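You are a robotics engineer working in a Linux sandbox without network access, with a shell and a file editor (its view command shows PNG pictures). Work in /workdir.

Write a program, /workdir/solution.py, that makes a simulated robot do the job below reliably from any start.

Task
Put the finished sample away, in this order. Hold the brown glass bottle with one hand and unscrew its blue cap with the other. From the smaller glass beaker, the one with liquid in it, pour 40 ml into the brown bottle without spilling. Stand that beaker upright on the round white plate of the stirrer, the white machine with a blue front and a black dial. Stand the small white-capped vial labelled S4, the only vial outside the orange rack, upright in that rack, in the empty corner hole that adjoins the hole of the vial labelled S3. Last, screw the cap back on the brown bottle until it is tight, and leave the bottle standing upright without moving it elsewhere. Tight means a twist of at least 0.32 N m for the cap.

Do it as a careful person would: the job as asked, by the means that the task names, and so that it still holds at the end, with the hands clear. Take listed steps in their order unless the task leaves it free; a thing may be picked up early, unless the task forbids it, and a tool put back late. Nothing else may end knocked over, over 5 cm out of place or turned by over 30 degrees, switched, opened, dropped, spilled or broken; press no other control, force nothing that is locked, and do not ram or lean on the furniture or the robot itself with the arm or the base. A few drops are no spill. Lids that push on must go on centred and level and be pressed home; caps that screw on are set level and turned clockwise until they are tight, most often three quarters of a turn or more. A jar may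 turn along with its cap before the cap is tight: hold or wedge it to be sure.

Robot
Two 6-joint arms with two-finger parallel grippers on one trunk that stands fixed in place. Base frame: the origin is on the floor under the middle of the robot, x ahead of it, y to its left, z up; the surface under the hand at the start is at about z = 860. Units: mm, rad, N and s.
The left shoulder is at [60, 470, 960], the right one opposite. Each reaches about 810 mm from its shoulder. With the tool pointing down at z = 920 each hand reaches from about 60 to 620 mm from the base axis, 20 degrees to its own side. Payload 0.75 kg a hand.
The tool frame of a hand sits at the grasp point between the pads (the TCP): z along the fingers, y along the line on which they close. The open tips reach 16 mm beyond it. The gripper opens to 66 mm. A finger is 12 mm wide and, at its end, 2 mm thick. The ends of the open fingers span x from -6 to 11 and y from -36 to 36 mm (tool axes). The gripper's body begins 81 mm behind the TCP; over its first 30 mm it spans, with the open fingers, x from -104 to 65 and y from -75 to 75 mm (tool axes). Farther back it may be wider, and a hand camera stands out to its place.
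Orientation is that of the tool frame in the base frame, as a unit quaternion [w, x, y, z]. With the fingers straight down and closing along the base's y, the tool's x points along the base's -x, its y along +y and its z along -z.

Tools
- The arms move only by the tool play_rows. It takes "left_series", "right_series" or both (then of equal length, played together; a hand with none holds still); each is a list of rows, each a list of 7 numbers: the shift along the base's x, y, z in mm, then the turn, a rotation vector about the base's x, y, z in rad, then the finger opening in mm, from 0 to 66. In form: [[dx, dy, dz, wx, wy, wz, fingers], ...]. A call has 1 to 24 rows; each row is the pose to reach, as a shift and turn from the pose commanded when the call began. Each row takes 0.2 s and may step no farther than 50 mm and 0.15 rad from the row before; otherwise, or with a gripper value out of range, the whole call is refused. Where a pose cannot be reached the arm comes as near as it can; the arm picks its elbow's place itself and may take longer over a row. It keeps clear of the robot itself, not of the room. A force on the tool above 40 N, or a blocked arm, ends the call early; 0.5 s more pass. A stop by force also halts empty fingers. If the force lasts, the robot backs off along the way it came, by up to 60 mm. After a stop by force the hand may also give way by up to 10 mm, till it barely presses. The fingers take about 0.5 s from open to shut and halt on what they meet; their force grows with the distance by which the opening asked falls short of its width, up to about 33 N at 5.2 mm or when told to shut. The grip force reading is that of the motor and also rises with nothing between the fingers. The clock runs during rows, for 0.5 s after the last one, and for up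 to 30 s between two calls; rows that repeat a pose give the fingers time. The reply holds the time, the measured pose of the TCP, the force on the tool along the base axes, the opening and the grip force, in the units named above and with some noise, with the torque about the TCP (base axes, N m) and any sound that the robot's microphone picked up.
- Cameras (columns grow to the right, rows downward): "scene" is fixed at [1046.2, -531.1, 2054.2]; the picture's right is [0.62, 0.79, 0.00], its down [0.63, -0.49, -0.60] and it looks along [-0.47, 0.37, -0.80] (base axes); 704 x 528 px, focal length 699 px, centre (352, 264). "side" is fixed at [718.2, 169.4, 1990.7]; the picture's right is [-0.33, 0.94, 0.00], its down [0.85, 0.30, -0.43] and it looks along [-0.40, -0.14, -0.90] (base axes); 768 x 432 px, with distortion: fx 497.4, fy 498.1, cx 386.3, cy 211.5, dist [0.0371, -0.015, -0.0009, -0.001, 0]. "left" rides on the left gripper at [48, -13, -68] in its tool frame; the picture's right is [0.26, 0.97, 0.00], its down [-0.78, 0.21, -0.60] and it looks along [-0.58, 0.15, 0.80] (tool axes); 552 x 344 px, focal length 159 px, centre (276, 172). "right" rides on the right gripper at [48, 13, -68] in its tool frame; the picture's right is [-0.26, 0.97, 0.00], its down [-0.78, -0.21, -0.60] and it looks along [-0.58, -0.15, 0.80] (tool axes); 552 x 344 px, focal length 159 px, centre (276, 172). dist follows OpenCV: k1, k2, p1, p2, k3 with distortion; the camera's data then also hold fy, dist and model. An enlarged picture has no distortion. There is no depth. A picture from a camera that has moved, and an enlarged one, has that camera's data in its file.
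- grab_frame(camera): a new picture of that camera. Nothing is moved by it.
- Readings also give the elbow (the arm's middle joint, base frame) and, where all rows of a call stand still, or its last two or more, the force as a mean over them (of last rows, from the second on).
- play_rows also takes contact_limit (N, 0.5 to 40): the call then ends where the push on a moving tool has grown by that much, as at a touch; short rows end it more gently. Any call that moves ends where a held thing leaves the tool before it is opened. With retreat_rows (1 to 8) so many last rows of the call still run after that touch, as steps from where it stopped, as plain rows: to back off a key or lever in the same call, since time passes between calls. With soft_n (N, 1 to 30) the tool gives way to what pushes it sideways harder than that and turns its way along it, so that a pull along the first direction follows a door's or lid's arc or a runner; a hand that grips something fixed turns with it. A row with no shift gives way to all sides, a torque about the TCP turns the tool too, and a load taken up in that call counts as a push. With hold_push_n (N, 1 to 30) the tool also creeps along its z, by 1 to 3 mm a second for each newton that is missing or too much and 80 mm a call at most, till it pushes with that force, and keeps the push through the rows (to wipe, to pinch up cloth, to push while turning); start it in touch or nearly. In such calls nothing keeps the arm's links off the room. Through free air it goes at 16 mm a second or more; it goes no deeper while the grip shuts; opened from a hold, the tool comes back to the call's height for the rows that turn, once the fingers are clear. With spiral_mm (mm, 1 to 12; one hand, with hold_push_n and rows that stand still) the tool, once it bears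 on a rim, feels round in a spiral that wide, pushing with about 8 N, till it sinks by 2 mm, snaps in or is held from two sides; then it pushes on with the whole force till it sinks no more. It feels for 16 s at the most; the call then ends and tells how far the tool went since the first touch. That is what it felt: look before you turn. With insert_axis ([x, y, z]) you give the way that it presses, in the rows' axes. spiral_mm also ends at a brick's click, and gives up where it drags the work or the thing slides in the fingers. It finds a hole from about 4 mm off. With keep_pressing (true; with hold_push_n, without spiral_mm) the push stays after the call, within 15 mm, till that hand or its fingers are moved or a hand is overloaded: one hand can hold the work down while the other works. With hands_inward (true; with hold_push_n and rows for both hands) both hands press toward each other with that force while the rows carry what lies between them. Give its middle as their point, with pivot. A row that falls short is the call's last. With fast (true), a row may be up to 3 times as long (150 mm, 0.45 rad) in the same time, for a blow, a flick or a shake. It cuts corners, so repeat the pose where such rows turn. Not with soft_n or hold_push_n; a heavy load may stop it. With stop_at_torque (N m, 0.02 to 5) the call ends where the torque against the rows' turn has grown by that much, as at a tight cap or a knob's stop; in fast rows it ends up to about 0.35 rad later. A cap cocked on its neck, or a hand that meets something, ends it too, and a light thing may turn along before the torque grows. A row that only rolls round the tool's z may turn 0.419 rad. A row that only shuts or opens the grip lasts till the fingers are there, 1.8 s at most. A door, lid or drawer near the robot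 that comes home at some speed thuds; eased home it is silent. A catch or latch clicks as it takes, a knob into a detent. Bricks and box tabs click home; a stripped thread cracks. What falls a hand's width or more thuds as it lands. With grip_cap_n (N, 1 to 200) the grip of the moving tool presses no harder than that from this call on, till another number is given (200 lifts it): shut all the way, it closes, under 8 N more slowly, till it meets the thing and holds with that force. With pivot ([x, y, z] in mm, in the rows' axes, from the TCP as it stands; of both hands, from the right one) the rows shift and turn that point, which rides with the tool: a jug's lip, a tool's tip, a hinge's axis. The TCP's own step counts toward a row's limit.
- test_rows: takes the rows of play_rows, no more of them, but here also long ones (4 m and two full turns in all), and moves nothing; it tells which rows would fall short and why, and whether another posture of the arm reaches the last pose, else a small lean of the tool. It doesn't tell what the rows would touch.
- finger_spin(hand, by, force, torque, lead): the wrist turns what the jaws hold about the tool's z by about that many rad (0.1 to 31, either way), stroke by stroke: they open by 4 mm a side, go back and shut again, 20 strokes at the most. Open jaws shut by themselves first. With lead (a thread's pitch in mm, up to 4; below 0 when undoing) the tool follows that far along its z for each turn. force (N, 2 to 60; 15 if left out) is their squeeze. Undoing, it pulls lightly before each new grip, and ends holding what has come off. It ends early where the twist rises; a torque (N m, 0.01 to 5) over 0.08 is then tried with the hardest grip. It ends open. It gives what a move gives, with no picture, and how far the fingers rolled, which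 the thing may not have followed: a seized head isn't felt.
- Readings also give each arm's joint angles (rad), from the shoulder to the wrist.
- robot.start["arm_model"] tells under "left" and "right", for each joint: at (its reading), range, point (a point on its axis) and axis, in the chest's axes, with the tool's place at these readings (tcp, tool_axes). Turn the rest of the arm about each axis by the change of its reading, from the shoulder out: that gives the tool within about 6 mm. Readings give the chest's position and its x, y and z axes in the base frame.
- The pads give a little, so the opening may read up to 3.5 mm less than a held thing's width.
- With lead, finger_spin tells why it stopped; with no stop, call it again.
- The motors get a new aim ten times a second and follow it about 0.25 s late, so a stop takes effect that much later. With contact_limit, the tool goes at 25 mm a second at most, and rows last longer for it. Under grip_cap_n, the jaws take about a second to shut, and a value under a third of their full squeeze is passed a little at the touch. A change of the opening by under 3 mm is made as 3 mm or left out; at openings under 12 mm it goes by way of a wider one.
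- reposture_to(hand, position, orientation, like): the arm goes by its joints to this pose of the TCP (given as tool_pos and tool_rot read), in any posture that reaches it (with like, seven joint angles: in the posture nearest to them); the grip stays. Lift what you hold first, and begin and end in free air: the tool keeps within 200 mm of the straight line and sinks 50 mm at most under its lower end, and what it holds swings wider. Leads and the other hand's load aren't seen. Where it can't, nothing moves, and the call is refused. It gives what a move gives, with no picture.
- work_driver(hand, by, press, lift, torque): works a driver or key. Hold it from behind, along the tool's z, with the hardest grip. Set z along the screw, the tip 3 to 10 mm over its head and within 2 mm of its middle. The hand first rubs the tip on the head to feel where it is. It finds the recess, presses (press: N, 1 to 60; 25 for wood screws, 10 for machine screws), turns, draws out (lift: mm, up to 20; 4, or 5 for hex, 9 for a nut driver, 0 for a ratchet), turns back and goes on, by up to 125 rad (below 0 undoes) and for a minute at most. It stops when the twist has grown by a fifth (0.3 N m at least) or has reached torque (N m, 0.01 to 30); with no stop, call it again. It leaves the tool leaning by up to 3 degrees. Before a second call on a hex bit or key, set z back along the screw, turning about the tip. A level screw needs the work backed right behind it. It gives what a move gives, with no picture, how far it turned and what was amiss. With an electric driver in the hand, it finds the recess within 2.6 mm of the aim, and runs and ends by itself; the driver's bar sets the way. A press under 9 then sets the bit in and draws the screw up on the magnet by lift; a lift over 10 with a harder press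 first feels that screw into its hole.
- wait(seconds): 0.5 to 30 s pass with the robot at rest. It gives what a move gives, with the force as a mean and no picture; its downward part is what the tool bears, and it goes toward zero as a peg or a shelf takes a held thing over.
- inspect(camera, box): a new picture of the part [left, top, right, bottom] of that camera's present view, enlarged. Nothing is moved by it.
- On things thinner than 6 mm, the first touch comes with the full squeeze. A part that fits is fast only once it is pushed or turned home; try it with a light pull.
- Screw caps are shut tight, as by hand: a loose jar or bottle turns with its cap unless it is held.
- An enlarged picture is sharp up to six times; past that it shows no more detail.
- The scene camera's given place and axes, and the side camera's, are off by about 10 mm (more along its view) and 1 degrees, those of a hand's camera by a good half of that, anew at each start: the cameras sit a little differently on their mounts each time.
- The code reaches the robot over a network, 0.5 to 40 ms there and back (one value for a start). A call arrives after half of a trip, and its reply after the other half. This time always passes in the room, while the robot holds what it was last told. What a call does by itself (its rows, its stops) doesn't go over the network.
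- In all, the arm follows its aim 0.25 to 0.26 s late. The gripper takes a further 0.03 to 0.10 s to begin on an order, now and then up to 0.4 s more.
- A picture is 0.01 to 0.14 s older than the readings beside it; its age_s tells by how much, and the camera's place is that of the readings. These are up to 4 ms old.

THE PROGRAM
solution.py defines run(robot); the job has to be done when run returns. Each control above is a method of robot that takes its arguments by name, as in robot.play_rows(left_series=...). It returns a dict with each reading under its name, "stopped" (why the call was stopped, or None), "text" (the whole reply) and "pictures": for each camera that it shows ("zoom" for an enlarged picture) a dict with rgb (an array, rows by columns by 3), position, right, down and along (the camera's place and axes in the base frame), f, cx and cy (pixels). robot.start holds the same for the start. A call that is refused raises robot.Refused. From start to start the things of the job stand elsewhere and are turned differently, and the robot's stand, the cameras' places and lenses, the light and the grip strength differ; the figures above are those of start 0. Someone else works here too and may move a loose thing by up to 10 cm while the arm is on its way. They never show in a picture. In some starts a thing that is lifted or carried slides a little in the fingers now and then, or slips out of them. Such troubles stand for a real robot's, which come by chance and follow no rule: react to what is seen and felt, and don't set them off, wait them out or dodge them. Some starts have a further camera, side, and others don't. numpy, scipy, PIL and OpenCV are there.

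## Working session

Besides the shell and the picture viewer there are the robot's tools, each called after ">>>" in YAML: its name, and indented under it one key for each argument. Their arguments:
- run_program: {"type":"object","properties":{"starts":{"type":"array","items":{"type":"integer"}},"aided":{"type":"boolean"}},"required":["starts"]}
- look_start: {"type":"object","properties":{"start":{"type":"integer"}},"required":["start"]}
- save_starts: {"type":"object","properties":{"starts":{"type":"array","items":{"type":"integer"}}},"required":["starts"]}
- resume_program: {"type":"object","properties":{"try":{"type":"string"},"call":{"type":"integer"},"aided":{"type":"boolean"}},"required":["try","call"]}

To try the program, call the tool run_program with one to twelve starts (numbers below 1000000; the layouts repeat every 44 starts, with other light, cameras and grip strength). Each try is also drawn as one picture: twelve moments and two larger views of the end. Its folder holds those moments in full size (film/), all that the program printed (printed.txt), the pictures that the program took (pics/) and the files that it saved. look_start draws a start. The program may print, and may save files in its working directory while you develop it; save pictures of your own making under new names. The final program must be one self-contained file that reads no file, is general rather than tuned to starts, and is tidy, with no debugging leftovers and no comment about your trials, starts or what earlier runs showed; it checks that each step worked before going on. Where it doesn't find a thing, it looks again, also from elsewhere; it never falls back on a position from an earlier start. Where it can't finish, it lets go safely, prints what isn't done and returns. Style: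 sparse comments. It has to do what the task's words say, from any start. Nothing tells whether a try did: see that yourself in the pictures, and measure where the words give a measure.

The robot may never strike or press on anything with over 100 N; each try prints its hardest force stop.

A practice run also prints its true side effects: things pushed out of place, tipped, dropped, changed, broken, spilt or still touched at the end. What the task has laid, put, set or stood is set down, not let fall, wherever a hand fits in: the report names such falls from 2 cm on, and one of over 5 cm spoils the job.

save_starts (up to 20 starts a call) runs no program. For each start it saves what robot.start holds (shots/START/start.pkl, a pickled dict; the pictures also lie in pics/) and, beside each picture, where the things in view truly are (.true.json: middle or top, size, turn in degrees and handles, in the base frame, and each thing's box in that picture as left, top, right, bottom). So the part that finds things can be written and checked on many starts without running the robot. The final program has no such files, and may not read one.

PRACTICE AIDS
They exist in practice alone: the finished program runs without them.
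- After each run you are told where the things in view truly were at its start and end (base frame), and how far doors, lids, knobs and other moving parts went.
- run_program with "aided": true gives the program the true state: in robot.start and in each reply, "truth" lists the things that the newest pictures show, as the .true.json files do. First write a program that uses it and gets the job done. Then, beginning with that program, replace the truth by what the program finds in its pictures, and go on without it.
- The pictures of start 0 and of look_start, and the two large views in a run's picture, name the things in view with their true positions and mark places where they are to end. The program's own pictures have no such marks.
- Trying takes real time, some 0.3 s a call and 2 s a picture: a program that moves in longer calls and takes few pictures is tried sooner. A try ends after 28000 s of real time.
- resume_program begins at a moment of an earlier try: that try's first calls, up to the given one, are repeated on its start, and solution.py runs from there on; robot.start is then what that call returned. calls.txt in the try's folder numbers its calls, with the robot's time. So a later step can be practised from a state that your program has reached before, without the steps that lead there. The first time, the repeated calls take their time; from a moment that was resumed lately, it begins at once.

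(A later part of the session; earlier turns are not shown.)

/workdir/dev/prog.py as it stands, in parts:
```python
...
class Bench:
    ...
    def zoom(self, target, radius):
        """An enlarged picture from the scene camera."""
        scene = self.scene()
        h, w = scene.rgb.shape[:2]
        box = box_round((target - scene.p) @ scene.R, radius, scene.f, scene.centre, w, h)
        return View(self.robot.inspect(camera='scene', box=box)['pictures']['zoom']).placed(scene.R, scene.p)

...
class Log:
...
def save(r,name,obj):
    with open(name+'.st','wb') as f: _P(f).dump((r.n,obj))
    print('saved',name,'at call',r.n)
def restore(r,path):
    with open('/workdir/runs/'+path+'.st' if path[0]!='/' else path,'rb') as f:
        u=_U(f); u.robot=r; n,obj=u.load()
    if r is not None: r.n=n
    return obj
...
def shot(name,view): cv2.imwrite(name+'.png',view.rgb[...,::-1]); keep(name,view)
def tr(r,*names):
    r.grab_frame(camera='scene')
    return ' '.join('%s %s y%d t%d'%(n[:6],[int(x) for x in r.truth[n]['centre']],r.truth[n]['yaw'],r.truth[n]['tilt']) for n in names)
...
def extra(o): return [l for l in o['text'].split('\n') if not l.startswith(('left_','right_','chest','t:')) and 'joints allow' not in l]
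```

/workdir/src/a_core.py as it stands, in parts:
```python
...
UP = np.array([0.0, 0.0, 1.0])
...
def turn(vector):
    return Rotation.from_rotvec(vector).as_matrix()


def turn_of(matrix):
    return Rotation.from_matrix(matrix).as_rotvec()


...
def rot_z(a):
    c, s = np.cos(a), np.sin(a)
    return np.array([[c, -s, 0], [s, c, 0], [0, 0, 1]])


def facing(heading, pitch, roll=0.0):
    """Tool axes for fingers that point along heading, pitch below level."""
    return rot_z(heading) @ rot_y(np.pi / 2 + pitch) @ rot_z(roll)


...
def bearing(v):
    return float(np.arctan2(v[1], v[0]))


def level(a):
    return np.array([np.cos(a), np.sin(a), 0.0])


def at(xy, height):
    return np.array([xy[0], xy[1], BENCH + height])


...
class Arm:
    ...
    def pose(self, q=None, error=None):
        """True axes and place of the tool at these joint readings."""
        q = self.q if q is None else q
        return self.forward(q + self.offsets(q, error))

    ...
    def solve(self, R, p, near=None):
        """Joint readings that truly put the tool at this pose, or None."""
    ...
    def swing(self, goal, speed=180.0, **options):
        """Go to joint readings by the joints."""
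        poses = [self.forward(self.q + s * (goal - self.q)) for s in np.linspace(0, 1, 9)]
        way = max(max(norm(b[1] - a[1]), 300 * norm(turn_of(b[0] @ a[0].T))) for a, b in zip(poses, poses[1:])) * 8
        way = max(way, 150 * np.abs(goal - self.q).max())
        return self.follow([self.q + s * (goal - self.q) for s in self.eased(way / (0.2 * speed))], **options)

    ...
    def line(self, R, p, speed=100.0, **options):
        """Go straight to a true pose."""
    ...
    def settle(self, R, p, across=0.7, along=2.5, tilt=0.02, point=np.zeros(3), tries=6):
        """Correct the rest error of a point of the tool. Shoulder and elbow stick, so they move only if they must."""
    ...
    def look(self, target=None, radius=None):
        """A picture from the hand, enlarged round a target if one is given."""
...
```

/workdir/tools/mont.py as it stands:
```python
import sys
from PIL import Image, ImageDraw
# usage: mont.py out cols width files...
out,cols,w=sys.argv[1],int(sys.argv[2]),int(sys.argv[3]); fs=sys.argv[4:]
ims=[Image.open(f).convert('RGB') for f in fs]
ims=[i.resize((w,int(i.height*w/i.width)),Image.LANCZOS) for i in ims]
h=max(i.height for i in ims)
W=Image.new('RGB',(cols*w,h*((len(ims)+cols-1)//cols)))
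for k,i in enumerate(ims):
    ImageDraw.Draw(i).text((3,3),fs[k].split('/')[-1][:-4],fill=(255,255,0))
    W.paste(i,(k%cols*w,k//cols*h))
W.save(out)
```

```bash
cd /workdir; cat src/b_survey.py src/c_fit.py; cat dev/harness.py dev/dbg.py tools/build.sh; cat exp/e5.py
```

```text
class Bench:
    """Map of the bench top from the scene camera; hand pictures matched to it calibrate cameras and arms."""

    AREA = (240.0, 720.0, -620.0, 480.0)
    SCENE_SPREAD = [8, 8, 12, 0.015, 0.015, 0.015]
    ARM_SPREAD = [0.02, 0.015, 0.015, 0.06, 0.05, 0.06, 4, 4, 8, 0.008, 0.008, 0.008, 0.004, 0.004, 0.006]

    def __init__(self, robot, arms):
        self.robot, self.arms = robot, arms
        self.given = View(robot.start['pictures']['scene'])
        self.error = np.zeros(6)
        self.sightings = []
        x0, x1, y0, y1 = self.AREA
        x, y = np.meshgrid(np.arange(x0, x1), np.arange(y0, y1), indexing='ij')
        self.grid = np.dstack([x, y, np.full_like(x, BENCH)])
        self.pixels = self.given.project(self.grid)

    def scene(self):
        return self.given.shifted(self.error)

    def zoom(self, target, radius):
        """An enlarged picture from the scene camera."""
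        scene = self.scene()
        h, w = scene.rgb.shape[:2]
        box = box_round((target - scene.p) @ scene.R, radius, scene.f, scene.centre, w, h)
        return View(self.robot.inspect(camera='scene', box=box)['pictures']['zoom']).placed(scene.R, scene.p)

    def mosaic(self, scale=3):
        """The scene camera's view of the bench, put together from enlarged pictures."""
        view = self.scene()
        h, w = view.rgb.shape[:2]
        wanted = view.project(self.grid[30:400:20, 150:900:20].reshape(-1, 3))
        whole = self.robot.inspect(camera='scene', box=[0, 0, w, h])['pictures']['zoom']['rgb']
        rgb = cv2.resize(whole, None, fx=scale, fy=scale, interpolation=cv2.INTER_CUBIC)
        view.f, view.centre = view.f * scale, view.centre * scale
        for i, j in np.ndindex(scale, scale):
            box = [i * w // scale, j * h // scale, -(-(i + 1) * w // scale), -(-(j + 1) * h // scale)]
            if np.all((wanted > box[:2]) & (wanted < box[2:]), axis=1).sum() < 8:
                continue
            tile = View(self.robot.inspect(camera='scene', box=box)['pictures']['zoom'])
            k = view.f / tile.f
            shift = view.centre - k * tile.centre + 0.5 * (k - 1)
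            rgb = cv2.warpAffine(tile.rgb, np.array([[k, 0, shift[0]], [0, k, shift[1]]]), rgb.shape[1::-1],
                                 dst=rgb, borderMode=cv2.BORDER_TRANSPARENT)
        view.rgb = rgb
        return view

    def flatten(self, view):
        """Fine texture of the bench as seen from straight above at 1 mm a pixel, and where it is valid."""
        uv = view.project(self.grid)
        blur = ((self.grid - view.p) ** 2).sum(2) / (view.p[2] - BENCH) / view.f
        valid = view.inside(uv, 1) & (view.depth(self.grid) > 10) & (blur < 5)
        valid = cv2.erode(valid.astype(np.uint8), np.ones((9, 9), np.uint8))
        grey = np.log(view.rgb.astype(np.float32).mean(2) + 8)
        flat = view.sample(cv2.GaussianBlur(grey, (0, 0), 0.5), uv)
        fine = cv2.GaussianBlur(flat, (0, 0), 1.2) - cv2.GaussianBlur(flat, (0, 0), 7)
        return np.clip(fine, -0.5, 0.3) * valid, valid

    def draw(self):
        self.overview = self.mosaic()
        self.map, valid = self.flatten(self.overview)
        grain = cv2.cornerMinEigenVal(cv2.GaussianBlur(self.map, (0, 0), 1), 15)
        grain *= cv2.erode(valid, np.ones((21, 21), np.uint8))
        peaks = (grain == cv2.dilate(grain, np.ones((17, 17), np.uint8))) & (grain > np.percentile(grain[valid > 0], 60))
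        self.marks = np.argwhere(peaks)

    def match(self, view, half, reach, least):
        """Marks found again in a view: their numbers, pixels, weights (2 by 2) and scores."""
        flat, valid = self.flatten(view)
        pad = half + reach
        flat, drawn = np.pad(flat, pad), np.pad(self.map, pad)
        valid = cv2.dilate(valid, np.ones((reach, reach), np.uint8))
        found = []
        for n, (i, j) in enumerate(self.marks):
            if not valid[i, j]:
                continue
            patch = drawn[i + reach:i + pad + half + 1, j + reach:j + pad + half + 1]
            s = cv2.matchTemplate(flat[i:i + 2 * pad + 1, j:j + 2 * pad + 1], patch, cv2.TM_CCOEFF_NORMED)
            a, b = np.unravel_index(s.argmax(), s.shape)
            if s[a, b] < least or min(a, b) < 1 or max(a, b) >= 2 * reach:
                continue
            s = s[a - 1:a + 2, b - 1:b + 2].astype(float)
            mixed = (s[2, 0] + s[0, 2] - s[0, 0] - s[2, 2]) / 4
            curve = np.array([[2 * s[1, 1] - s[0, 1] - s[2, 1], mixed], [mixed, 2 * s[1, 1] - s[1, 0] - s[1, 2]]])
            sharp, ways = np.linalg.eigh(curve)
            if sharp[0] < 1e-4:
                continue
            fine = np.linalg.solve(curve, [(s[2, 1] - s[0, 1]) / 2, (s[1, 2] - s[1, 0]) / 2])
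            if np.abs(fine).max() < 1.5:
                place = self.grid[i, j] + [a - reach + fine[0], b - reach + fine[1], 0]
                found.append((n, view.project(place), (ways * np.sqrt(sharp / sharp[1])).T, s[1, 1]))
        return [np.array(column) for column in zip(*found)] if len(found) >= 6 else None

    def register(self, arm, view, reach):
        """Match a hand picture to the map and keep what fits one camera pose."""
        x, rng = np.zeros(6), np.random.default_rng(0)
        spread = np.array([20, 20, 20, 0.07, 0.07, 0.07])
        for half, far, least, noise in ((32, reach, 0.4, 4), (22, 10, 0.55, 1.5), (16, 4, 0.65, 0.5)):
            found = self.match(view.shifted(x), half, far, least)
            if found is None:
                return False
            which, uv, weight, score = found
            places = self.grid[tuple(self.marks[which].T)]

            def misses(y):
                return np.einsum('nij,nj->ni', weight, (view.shifted(y).hit(uv) - places)[:, :2]).ravel()

            if half == 32:
                now = misses(x)
                J = np.array([misses(0.01 * d) - now for d in np.diag(spread)]).T * 100
                guesses = []
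                for _ in range(300):
                    k = 2 * rng.choice(len(which), 3, replace=False)
                    A = J[np.r_[k, k + 1]]
                    y = np.linalg.solve(A.T @ A + 5 * np.eye(6), -A.T @ now[np.r_[k, k + 1]])
                    guesses.append((score @ np.exp(-((now + J @ y).reshape(-1, 2) ** 2).sum(1) / 32), y))
                x = max(guesses, key=lambda guess: guess[0])[1] * spread
            x = least_squares(lambda y: np.r_[misses(y) / noise, y / spread], x, loss='cauchy', x_scale=spread).x
        good = np.linalg.norm(misses(x).reshape(-1, 2), axis=1) < 1.2
        if good.sum() < max(8, 0.6 * len(good)):
            return False
        self.sightings.append((arm, view, self.pixels[tuple(self.marks[which[good]].T)], uv[good], weight[good]))
        return True

    def adjust(self):
        """Fit the scene camera's and both arms' errors to all sightings; gives each sighting's misfit."""
        spread = np.r_[self.SCENE_SPREAD, self.ARM_SPREAD, self.ARM_SPREAD]
        part = {self.arms[0]: slice(6, 21), self.arms[1]: slice(21, 36)}

        def misses(x):
            scene = self.given.shifted(x[:6])
            return [np.einsum('nij,nj->ni', weight,
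                              (view.placed(*arm.eye(view.q, x[part[arm]])).hit(uv) - scene.hit(pixels))[:, :2]).ravel()
                    for arm, view, pixels, uv, weight in self.sightings]

        x = np.r_[self.error, self.arms[0].error, self.arms[1].error]
        x = least_squares(lambda y: np.r_[np.concatenate(misses(y)) / 1.2, y / spread], x, loss='soft_l1',
                          x_scale=spread, max_nfev=8).x
        self.error = x[:6]
        scene = self.scene()
        self.grid = scene.hit(self.pixels)
        self.overview = self.overview.placed(scene.R, scene.p)
        for arm in self.arms:
            arm.error = x[part[arm]]
        return [float(np.sqrt(np.mean(m ** 2))) for m in misses(x)]

    def sight(self, arm):
        """Take a hand picture and use it to calibrate."""
        view = arm.look()
        seen = sum(s[0] is arm for s in self.sightings)
        if not self.register(arm, view, 55 if seen < 3 else 25):
            return False
        self.adjust()
        return True

    def calibrate(self, arm):
        side = 1 if arm.side == 'left' else -1
        stops = [(340, 330, 270, 0.0, 1.95, 0.0), (330, 190, 250, 0.2, 1.65, 1.3), (380, 150, 250, -0.2, 1.5, -1.4),
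                 (400, 60, 250, 0.0, 0.6, -2.6), (420, 0, 250, 0.3, 0.2, -1.9), (400, 100, 240, 0.0, 0.95, 0.0),
                 (420, 20, 250, -0.3, 0.3, 1.9), (380, 250, 250, 0.2, 0.9, 2.6)]
        for x, y, height, heading, pitch, roll in stops:
            p = at((x, side * y), height)
            q = arm.solve(facing(bearing(p - arm.base) + side * heading, pitch, side * roll), p)
            if q is not None:
                arm.swing(q, speed=220, rest=1)
                self.sight(arm)
        if sum(s[0] is arm for s in self.sightings) < 4:
            raise Failed(f'the {arm.side} arm could not be calibrated')


def blueness(rgb):
    return rgb[..., 2].astype(np.float32) - rgb[..., 0]


def orangeness(rgb):
    return -blueness(rgb)


def brightness(rgb):
    return rgb.astype(np.float32).mean(2)


def darkness(rgb):
    return -brightness(rgb)


def ring(radius, z, n=72):
    a = np.arange(n) * 2 * np.pi / n
    return np.c_[radius * np.cos(a), radius * np.sin(a), np.full(n, float(z))]


def silhouette(*profile):
    """Shape for fit(): the outline of a convex body of revolution given as (radius, z) pairs."""
    cloud = np.vstack([ring(r, z) for r, z in profile])

    def outline(project):
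        uv = project(cloud)
        hull = cv2.convexHull(uv.astype(np.float32), returnPoints=False).ravel()
        hull = np.r_[hull, hull[0]]
        way = np.r_[0, np.cumsum(np.linalg.norm(np.diff(uv[hull], axis=0), axis=1))]
        stops = np.linspace(0, way[-1], 90, endpoint=False)
        return np.column_stack([np.interp(stops, way, cloud[hull, k]) for k in range(3)])
    return outline


def loop(points):
    """Shape for fit(): a fixed closed curve."""
    return lambda project: points


def profiles(view, signal, uv, reach):
    """The signal across a closed curve, from inside out, at half-pixel steps; also the curve's normals."""
    along = np.roll(uv, -1, 0) - np.roll(uv, 1, 0)
    out = along[:, ::-1] * [1, -1] / np.maximum(np.linalg.norm(along, axis=1, keepdims=True), 1e-6)
    out *= np.sign(((uv - uv.mean(0)) * out).sum())
    steps = np.arange(-int(2 * reach), int(2 * reach) + 1) / 2
    spots = uv[:, None] + steps[:, None] * out[:, None]
    return sum(view.sample(signal, spots + k * along[:, None] / 6) for k in (-1, 0, 1)) / 3, steps, out


def fit(views, parts, p, R=np.eye(3), spread=(10, 10, 0.01, 1e-5, 1e-5, 1e-5), reaches=(6, 3, 1.5)):
    """Fit a thing's pose to edges. parts: (shape, signal, least contrast, width of a line or 0 for a step).

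    Gives its place, its axes and the share of each view's contour that was found."""
    p0, R0, spread, x = np.array(p, float), R, np.array(spread, float), np.zeros(6)
    signals = {(i, part[1]): part[1](view.rgb) for i, view in enumerate(views) for part in parts}

    def placed(y, points):
        return p0 + y[:3] + points @ (turn(y[3:]) @ R0).T

    for reach in reaches:
        found = []
        for i, view in enumerate(views):
            for shape, signal, contrast, width in parts:
                points = shape(lambda cloud: view.project(placed(x, cloud)))
                uv = view.project(placed(x, points))
                scale = view.f / max(view.depth(placed(x, points)).mean(), 20)
                soft = max(1.0, 0.35 * scale * width if width else 0.1 * scale * reach)
                values, steps, out = profiles(view, signals[i, signal], uv, reach * scale + 6 * soft)
                values = cv2.GaussianBlur(values, (2 * int(6 * soft) + 1, 1), 2 * soft, borderType=cv2.BORDER_REPLICATE)
                gap = int(round((5 if width else 3) * soft))
                before, after = np.roll(values, gap, 1), np.roll(values, -gap, 1)
                score = values - 0.7 * np.maximum(before, after) - 0.3 * np.minimum(before, after) if width else before - after
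                allowed = np.abs(steps) <= reach * scale + 0.5
                k = np.where(allowed, score * (1 - 0.3 * (steps / (reach * scale + 1)) ** 2), -1e3).argmax(1)
                rows = np.arange(len(k))
                a, b, c = (score[rows, k + d] for d in (-1, 0, 1))
                good = (b > contrast) & (b >= a) & (b >= c) & view.inside(uv, reach * scale + 2)
                offset = steps[k] + 0.25 * (a - c) / np.minimum(a + c - 2 * b, -1e-6)
                found.append((i, points[good], (uv + offset[:, None] * out)[good], out[good] / scale, len(good)))

        def misses(y):
            return [((views[i].project(placed(y, points)) - uv) * out).sum(1) for i, points, uv, out, _ in found]

        x = least_squares(lambda y: np.r_[np.concatenate(misses(y)) * 4 / reach, y / spread], x, loss='cauchy', x_scale=spread).x
    share = np.zeros((2, len(views)))
    for m, (i, *_, n) in zip(misses(x), found):
        share[:, i] += (np.abs(m) < 0.5 * reaches[-1]).sum(), n
    return p0 + x[:3], turn(x[3:]) @ R0, share[0] / share[1]


CAP_RADIUS, CAP_HEIGHT, CAP_SEAT = 23.5, 26.0, 116.0
CAP = [(silhouette((CAP_RADIUS, 0), (CAP_RADIUS, CAP_HEIGHT - 1), (CAP_RADIUS - 1, CAP_HEIGHT)), blueness, 12, 0)]


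import pickle, os, time, sys
np.set_printoptions(precision=1,suppress=True,linewidth=200)
class Log:
    def __init__(s,robot):
        s.r=robot; s.start=robot.start; s.Refused=robot.Refused; s.n=0; s.last=robot.start; s.truth={}
        s.add('start',{},robot.start)
    def add(s,n,kw,o):
        o2=dict(o); o2['pictures']={c:{k:v for k,v in p.items() if k!='rgb'} for c,p in o.get('pictures',{}).items()}
        for t in o.get('truth',[]): s.truth[t['name']]=t
        with open('log.pkl','ab') as f: pickle.dump(dict(call=n,kw=kw,out=o2,n=s.n),f)
    def __getattr__(s,n):
        if n.startswith('__'): raise AttributeError(n)
        def f(**kw):
            o=getattr(s.r,n)(**kw); s.n+=1; s.add(n,kw,o)
            if 'left_tool_pos' in o: s.last=o
            return o
        return f
class _P(pickle.Pickler):
    def persistent_id(s,o):
        if isinstance(o,Log): return 'robot'
        if isinstance(o,type) and o.__name__ in globals() and globals()[o.__name__] is o and o.__module__==__name__: return 'cls:'+o.__name__
class _U(pickle.Unpickler):
    def persistent_load(s,i): return s.robot if i=='robot' else globals()[i[4:]]
def save(r,name,obj):
    with open(name+'.st','wb') as f: _P(f).dump((r.n,obj))
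    print('saved',name,'at call',r.n)
def restore(r,path):
    with open('/workdir/runs/'+path+'.st' if path[0]!='/' else path,'rb') as f:
        u=_U(f); u.robot=r; n,obj=u.load()
    if r is not None: r.n=n
    return obj
def keep(name,view):
    with open(name+'.vw','wb') as f: _P(f).dump((0,view))
def shot(name,view): cv2.imwrite(name+'.png',view.rgb[...,::-1]); keep(name,view)
def tr(r,*names):
    r.grab_frame(camera='scene')
    return ' '.join('%s %s y%d t%d'%(n[:6],[int(x) for x in r.truth[n]['centre']],r.truth[n]['yaw'],r.truth[n]['tilt']) for n in names)
def ft(a): return np.r_[a.reply[a.side+'_ft_force']],'T%+.2f'%a.reply[a.side+'_ft_torque'][2]
def extra(o): return [l for l in o['text'].split('\n') if not l.startswith(('left_','right_','chest','t:')) and 'joints allow' not in l]
import sys; sys.path.insert(0,'/workdir/dev')
from prog import *
import prog, glob
def view(path):
    with open(path if path[0]=='/' else '/workdir/runs/'+path+'.vw','rb') as f:
        u=prog._U(f); u.robot=None; return u.load()[1]
def logs(run):
    out=[]
    with open('/workdir/runs/'+run+'/log.pkl','rb') as f:
        while True:
            try: out.append(pickle.load(f))
            except EOFError: return out
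def circ(c,r,n=90):
    a=np.linspace(0,2*np.pi,n); return np.array(c)+r*np.c_[np.cos(a),np.sin(a),0*a]
def overlay(v,curves,scale=1,col=(255,0,0)):
    im=cv2.resize(v.rgb,None,fx=scale,fy=scale,interpolation=cv2.INTER_CUBIC).copy()
    for c in curves:
        for p in v.project(c)*scale-.5: 
            if abs(p).max()<5000: cv2.circle(im,(int(p[0]*16),int(p[1]*16)),10,col,-1,cv2.LINE_AA,4)
    return im
def show(ims,cols=3,w=640,out='/workdir/v/a.png'):
    ims=[cv2.resize(i,(w,int(i.shape[0]*w/i.shape[1])),interpolation=cv2.INTER_AREA) for i in ims]; h=max(i.shape[0] for i in ims)
    W=np.zeros((h*((len(ims)+cols-1)//cols),w*min(cols,len(ims)),3),np.uint8)
    for k,i in enumerate(ims): W[k//cols*h:k//cols*h+i.shape[0],k%cols*w:k%cols*w+w]=i if i.ndim==3 else i[...,None]
    cv2.imwrite(out,W[...,::-1])
#!/bin/bash
# build.sh [exp]: with an experiment file -> dev build; without -> final build
cd /workdir
cat src/[a-y]_*.py dev/harness.py > dev/prog.py
if [ -n "$1" ]; then cat dev/prog.py exp/$1.py > solution.py; else cat src/[a-z]_*.py > solution.py; fi
python3 -m py_compile solution.py
def run(robot):
    r=Log(robot); b,L,Rt,B=restore(r,'011_start12/above')
    C=np.array([400,-340.]); R=facing(bearing(at(C,0)-Rt.base),np.pi/2)
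    Rt.line(Rt.pose()[0],at(B,200)); Rt.swing(Rt.solve(R,at(C,200))); Rt.line(R,at(C,40)); Rt.line(R,at(C,18),speed=25); print(Rt.pose()[1],*ft(Rt))
    Rt.fingers(66,rest=3); Rt.line(R,at(C,200)); print(tr(r,'cap','lab bottle'))
    L.fingers(66,rest=3); R,p=L.pose(); L.line(R,p-90*R[:,2]+[0,0,60])
    RIM=[(loop(ring(26.2,70)),darkness,8,1.5)]
    v=b.zoom(at((375,-198),35),50); K,_,s=fit([v],RIM,at((375,-198),0),reaches=(8,4,2,1)); print(K,s); shot('k0',v)
    R=facing(np.radians(15),np.radians(35)); P=at(K,38)
    Rt.swing(Rt.solve(R,P-70*R[:,2]+[0,0,100])); Rt.line(R,P-70*R[:,2]); Rt.settle(R,P-70*R[:,2]); shot('k1',Rt.look(P,50))
    Rt.line(R,P,speed=50); Rt.settle(R,P); Rt.fingers(0,rest=5); print(Rt.width,Rt.pose()[1]-P,tr(r,'small beaker'))
    Rg,pg=Rt.pose(); shot('k2',Rt.look())
    Rt.line(R,at(K,150),speed=60); print(tr(r,'small beaker'),Rt.pose()[1],r.truth['small beaker'])
    save(r,'held',(b,L,Rt,B,K,Rg,pg))
    pour(r,b,L,Rt,B,K,Rg,pg,np.radians(-79),np.radians(-40),29)
def pour(r,b,L,Rt,B,K,Rg,pg,side,d,lipr,angles=(45,50,54,58,62,66,70,74)):
    lip=at(K,70)+lipr*level(side)
    def tool(th,back=5,up=0):
        M=turn(th*np.cross(UP,level(d)))@rot_z(d-side)
        P=at(B,136+7+min(25,12.5/np.tan(max(th,.1)))+up)-back*level(d)
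        return M@Rg,P+M@(pg-lip)
    Rt.line(*tool(0,50,10),speed=60); Rt.line(*tool(.6,15,10),speed=60)
    R=facing(bearing(B-L.base),.6); P=at(B,150)-120*R[:,2]+[0,0,10]; L.line(R,P)
    for a in angles:
        T=tool(np.radians(a)); Rt.line(*T,speed=30,rest=4)
        if a<50: Rt.settle(*T)
        v=b.zoom(at(B,150),70); shot('p%d'%a,v); shot('q%d'%a,L.look(at(B,150),60))
        print(a,Rt.pose()[1]-T[1],turn_of(Rt.pose()[0]@T[0].T)*57.3,tr(r,'small beaker'),extra(Rt.reply))
    Rt.line(*tool(.6,15,10),speed=60); Rt.line(*tool(0,50,10),speed=60); shot('p0',b.zoom(Rt.pose()[1],50))
```

View /workdir/runs/012_start12/film.png

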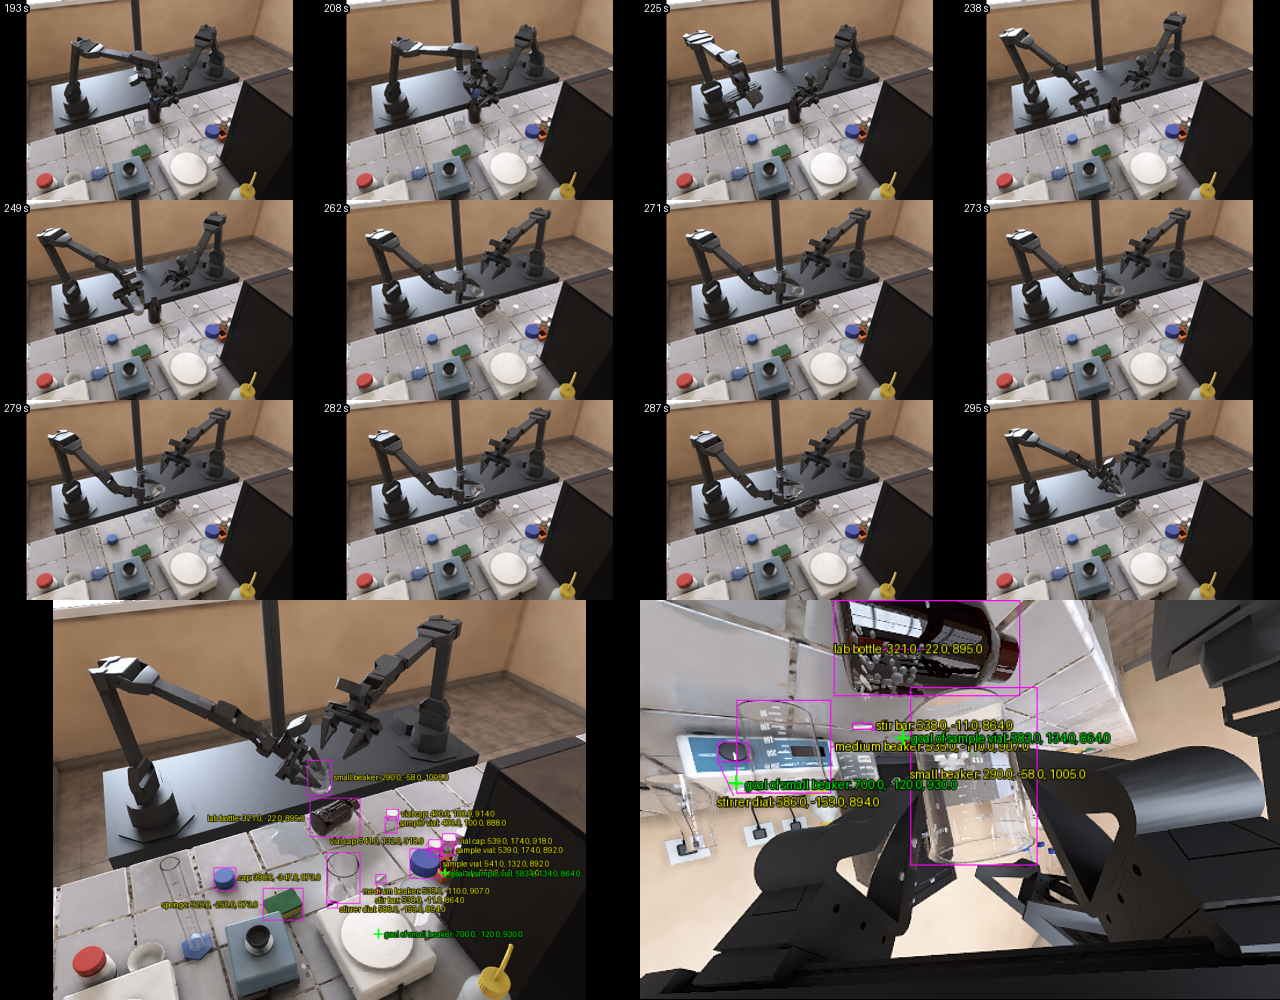

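```bash
cd /workdir/runs/012_start12; cat printed.txt | cut -c1-400; tail -50 calls.txt | cut -c1-200; ls film; python3 ../../tools/mont.py /workdir/v/a.png 4 480 k0.png k1.png k2.png p45.png q45.png p58.png q58.png p66.png q66.png p74.png q74.png p0.png
```

```text
[ 399.5 -341.1  878.8] [ 2.6 -0.6 11.8] T-0.05
cap [398, -347, 873] y54 t0 lab bo [347, -111, 928] y163 t0
[ 374.1 -197.8  860. ] [0.6]
52.2 [ 0.4 -0.2  0.1] small  [377, -204, 896] y101 t0
small  [376, -204, 1006] y101 t0 [ 373.1 -197.3 1008.7] {'name': 'small beaker', 'centre': [376.0, -204.0, 1006.0], 'size': [56.0, 53.0, 71.0], 'yaw': 101.0, 'tilt': 0, 'foot_top_z': [970.0, 1042.0]}
saved held at call 176
45 [-0.2  0.6  0. ] [ 0.8 -0.   0.2] small  [311, -77, 1011] y140 t47 []
50 [-1.1 -1.  -2.6] [-0.1  0.2  0.3] small  [310, -78, 1010] y139 t51 []
54 [-1.  -0.6 -0.5] [-0.1  0.5  0.1] small  [310, -78, 1014] y138 t55 []
58 [-1.4 -1.6 -2.7] [-0.1  0.6 -0.1] small  [310, -79, 1013] y138 t59 []
62 [0.7 0.8 1.4] [ 0.4  0.  -0. ] small  [312, -77, 1019] y139 t63 []
66 [-1.3 -0.2 -1.6] [-0.   0.5  0. ] small  [310, -78, 1018] y137 t67 []
70 [-0.5 -0.7 -2. ] [ 0.1  0.7 -0.2] small  [312, -79, 1020] y136 t71 []
74 [-0.1  0.3 -1. ] [-0.1  0.3 -0. ] small  [313, -79, 1023] y136 t75 []
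171 243.9 s play_rows
172 245.8 s play_rows
173 245.8 s grab_frame
174 245.9 s inspect
175 249.1 s play_rows
176 249.1 s grab_frame
177 253.3 s play_rows
178 256.6 s play_rows
179 259.0 s play_rows
180 262.3 s play_rows
181 263.2 s play_rows
182 264.2 s play_rows
183 265.1 s play_rows
184 266.1 s play_rows
185 267.0 s play_rows
186 267.9 s play_rows
187 267.9 s inspect
188 268.0 s inspect
189 268.1 s grab_frame
190 270.6 s play_rows
191 270.6 s inspect
192 270.7 s inspect
193 270.8 s grab_frame
194 273.3 s play_rows
195 273.3 s inspect
196 273.4 s inspect
197 273.4 s grab_frame
198 276.0 s play_rows
199 276.0 s inspect
200 276.1 s inspect
201 276.1 s grab_frame
202 278.7 s play_rows
203 278.7 s inspect
204 278.8 s inspect
205 278.9 s grab_frame
206 281.4 s play_rows
207 281.4 s inspect
208 281.5 s inspect
209 281.6 s grab_frame
210 284.1 s play_rows
211 284.1 s inspect
212 284.2 s inspect
213 284.2 s grab_frame
214 286.6 s play_rows
215 286.6 s inspect
216 286.7 s inspect
217 286.7 s grab_frame
218 290.3 s play_rows
219 295.0 s play_rows
220 295.0 s inspect
00_193s.png
01_208s.png
02_225s.png
03_238s.png
04_249s.png
05_262s.png
06_271s.png
07_273s.png
08_279s.png
09_282s.png
10_287s.png
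11_295s.png
```

View /workdir/v/a.png

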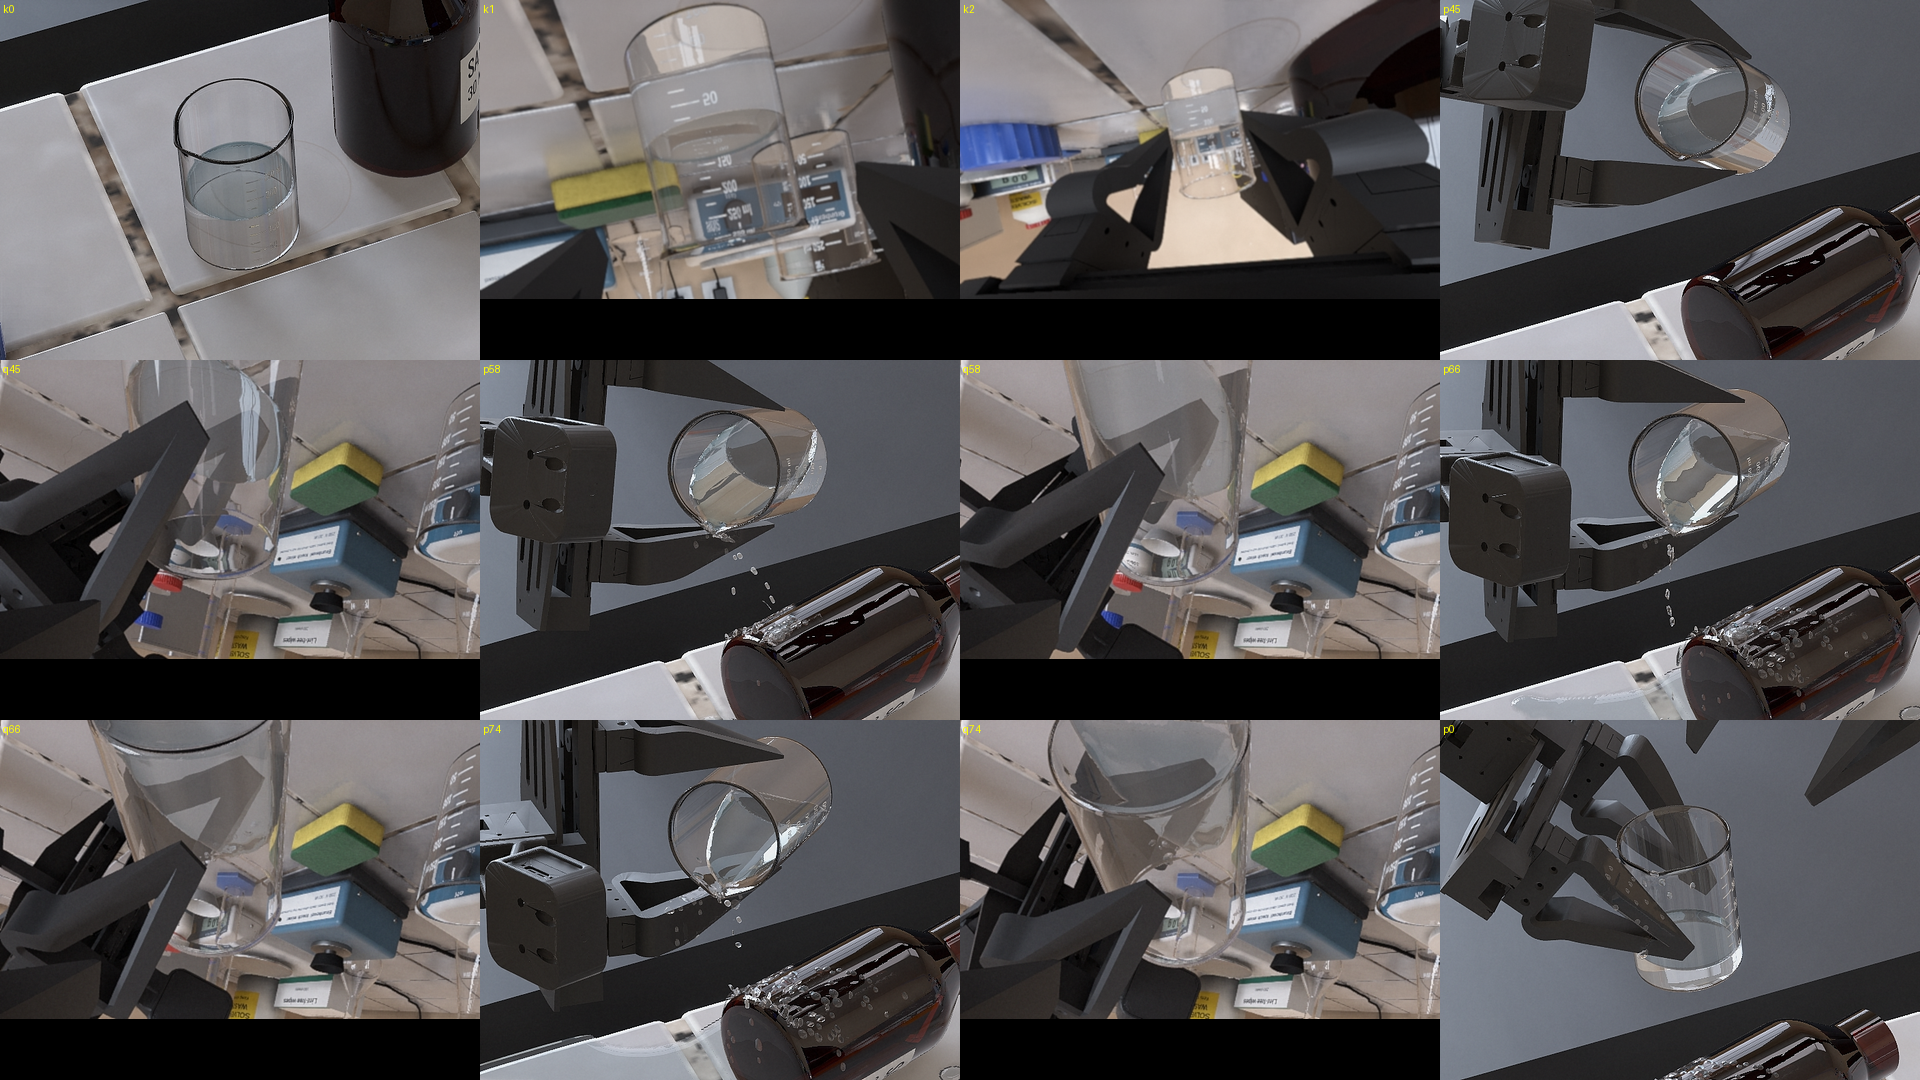

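```bash
cd /workdir; cat > exp/e6.py <<'EOF'
def run(robot):
    r=Log(robot); b,L,Rt,B,K,Rg,pg=restore(r,'012_start12/held')
    Rt.line(Rt.pose()[0],at(K,200),speed=80)
    pour(r,b,L,Rt,B,K,Rg,pg,np.radians(15),np.radians(51),26.2)
def pour(r,b,L,Rt,B,K,Rg,pg,side,d,lipr,angles=(45,52,56,60,64,68,72,76)):
    lip=at(K,70)+lipr*level(side)
    def tool(th,back=5,up=0):
        M=turn(th*np.cross(UP,level(d)))@rot_z(d-side)
        P=at(B,136+7+min(25,12.5/np.tan(max(th,.1)))+up)-back*level(d)
        return M@Rg,P+M@(pg-lip)
    Rt.line(*tool(0,50,60),speed=60); Rt.line(*tool(.6,15,15),speed=60)
    R=facing(bearing(B-L.base),.5,np.pi*0.9); P=at(B,150)-130*R[:,2]; L.swing(L.solve(R,P))
    for a in angles:
        T=tool(np.radians(a)); Rt.line(*T,speed=30,rest=2)
        if a<50: Rt.settle(*T)
        v=b.zoom(at(B,150),70); shot('p%d'%a,v); shot('q%d'%a,L.look(at(B,150),60)); shot('r%d'%a,Rt.look())
        r.wait(seconds=3); shot('s%d'%a,b.zoom(at(B,150),70))
        print(a,Rt.pose()[1]-T[1],turn_of(Rt.pose()[0]@T[0].T)*57.3,tr(r,'small beaker','lab bottle'),extra(Rt.reply))
    Rt.line(*tool(.6,15,15),speed=60); Rt.line(*tool(0,50,60),speed=60); shot('p0',b.zoom(Rt.pose()[1],50)); shot('r0',Rt.look()); shot('q0',L.look(Rt.pose()[1],50))
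    print(r.truth['lab bottle'],r.truth['small beaker'])
    save(r,'poured',(b,L,Rt,B,K,Rg,pg))
EOF
tools/build.sh e6
```

```text
(no output)
```

>>> resume_program:
  try: "012_start12"
  call: 176
  aided: true

```text
start 12: the program ran to its end; ended at 320 s after 66 calls; force stops 0; side effects: beaker is still touched; picture: runs/013_start12/film.png
truly, at the start (base frame, mm): lab bottle middle [349.0, -109.0, 928.0], turned 161.0 degrees; small beaker middle [377.0, -206.0, 896.0], turned 101.0 degrees; stirrer plate top [700.0, -120.0, 930.0], turned -90.0 degrees; sample vial middle [400.0, 100.0, 888.0], turned -90.0 degrees; vial rack back third hole top [583.0, 134.0, 864.0], turned -87.0 degrees; measuring cylinder middle [540.0, -440.0, 985.0], turned -90.0 degrees; jar lid middle [535.0, -620.0, 929.0], turned -100.0 degrees; weighing dish middle [538.0, -535.0, 871.0], turned -90.0 degrees; fluorescence detector zero key middle [601.0, 641.0, 992.0], slid to -0.0 (shut 0.0, open 1.0); salt jar middle [535.0, -620.0, 896.0], turned -100.0 degrees; glass syringe middle [537.0, 374.0, 865.0], turned 86.0 degrees; cap middle [349.0, -109.0, 989.0], turned 161.0 degrees; fluorescence detector read key middle [601.0, 641.0, 961.0], slid to -0.0 (shut 0.0, open 1.0); cell lid middle [694.0, 511.0, 1059.0], turned to -0.0 degrees (shut 0.0, open 120.0); bottle cap middle [560.0, -735.0, 983.0], turned -80.0 degrees; mixer cup middle [630.0, -330.0, 951.0], slid to -0.0 (shut 0.0, open 4.0)
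truly, at the end (base frame, mm): lab bottle middle [347.0, -111.0, 928.0], turned 163.0 degrees; small beaker middle [301.0, -168.0, 1054.0], turned 136.0 degrees; stirrer plate top [700.0, -120.0, 930.0], turned -90.0 degrees; sample vial middle [400.0, 100.0, 888.0], turned -90.0 degrees; vial rack back third hole top [583.0, 134.0, 864.0], turned -87.0 degrees; vial cap middle [400.0, 100.0, 914.0], turned -90.0 degrees; cap middle [398.0, -347.0, 873.0], turned 54.0 degrees; medium beaker middle [535.0, -110.0, 907.0], turned -70.0 degrees; sponge middle [525.0, -250.0, 873.0]; vial cap middle [541.0, 132.0, 918.0], turned -84.0 degrees; stir bar middle [538.0, -11.0, 864.0], turned -70.0 degrees; stirrer dial middle [586.0, -159.0, 894.0], turned to 0.0 degrees (shut 0.0, open 180.0); sample vial middle [541.0, 132.0, 892.0], turned -84.0 degrees; vial cap middle [539.0, 174.0, 918.0], turned -92.0 degrees; bottle cap middle [650.0, 5.0, 1023.0], turned -90.0 degrees; sample vial middle [539.0, 174.0, 892.0], turned -92.0 degrees
truly, parts that move: fluorescence detector zero key slides from 0 (shut) to 1 (open) mm: -0 at the start, -0 to -0 on the way, -0 at the end; fluorescence detector read key slides from 0 (shut) to 1 (open) mm: -0 at the start, -0 to -0 on the way, -0 at the end; cell lid turns from 0 (shut) to 120 (open) degrees: -0 at the start, -0 to -0 on the way, -0 at the end; mixer cup slides from 0 (shut) to 4 (open) mm: -0 at the start, -0 to -0 on the way, -0 at the end; stirrer dial turns from 0 (shut) to 180 (open) degrees: 0 at the start, 0 to 0 on the way, 0 at the end
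45 [0.6 0.2 0.3] [-0.1  0.  -0.3] small  [320, -146, 1009] y137 t45 lab bo [347, -111, 928] y163 t0 []
52 [ 0.5 -0.5  0.5] [-0.   0.  -0.1] small  [320, -147, 1011] y138 t52 lab bo [347, -111, 928] y163 t0 []
56 [-0.2  0.4  0.3] [-0.1  0.2  0. ] small  [319, -146, 1012] y138 t56 lab bo [347, -111, 928] y163 t0 []
60 [-0.  -0.2  0.2] [-0.1  0.1  0.2] small  [320, -147, 1014] y138 t60 lab bo [347, -111, 928] y163 t0 []
64 [ 0.6 -0.2  0.3] [-0.1  0.  -0.2] small  [321, -147, 1015] y138 t64 lab bo [347, -111, 928] y163 t0 []
68 [-0.  -0.7  0.5] [0.  0.1 0.1] small  [320, -146, 1018] y139 t68 lab bo [347, -111, 928] y163 t0 []
72 [-0.1  0.8  0.7] [-0.1  0.1  0.1] small  [320, -145, 1020] y139 t72 lab bo [347, -111, 928] y163 t0 []
76 [-0.2 -0.1  0.5] [ 0.1  0.2 -0. ] small  [321, -145, 1021] y139 t76 lab bo [347, -111, 928] y163 t0 []
{'name': 'lab bottle', 'centre': [347.0, -111.0, 928.0], 'size': [70.0, 70.0, 136.0], 'yaw': 163.0, 'tilt': 0, 'foot_top_z': [860.0, 996.0]} {'name': 'small beaker', 'centre': [301.0, -168.0, 1054.0], 'size': [56.0, 53.0, 71.0], 'yaw': 136.0, 'tilt': 1, 'foot_top_z': [1018.0, 1091.0]}
saved poured at call 242
```

```bash
cd /workdir/runs/013_start12; python3 ../../tools/mont.py /workdir/v/a.png 4 480 p52.png q52.png r52.png s52.png p60.png q60.png r60.png s60.png p72.png q72.png r72.png s72.png p0.png q0.png r0.png s76.png
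```

```text
(no output)
```

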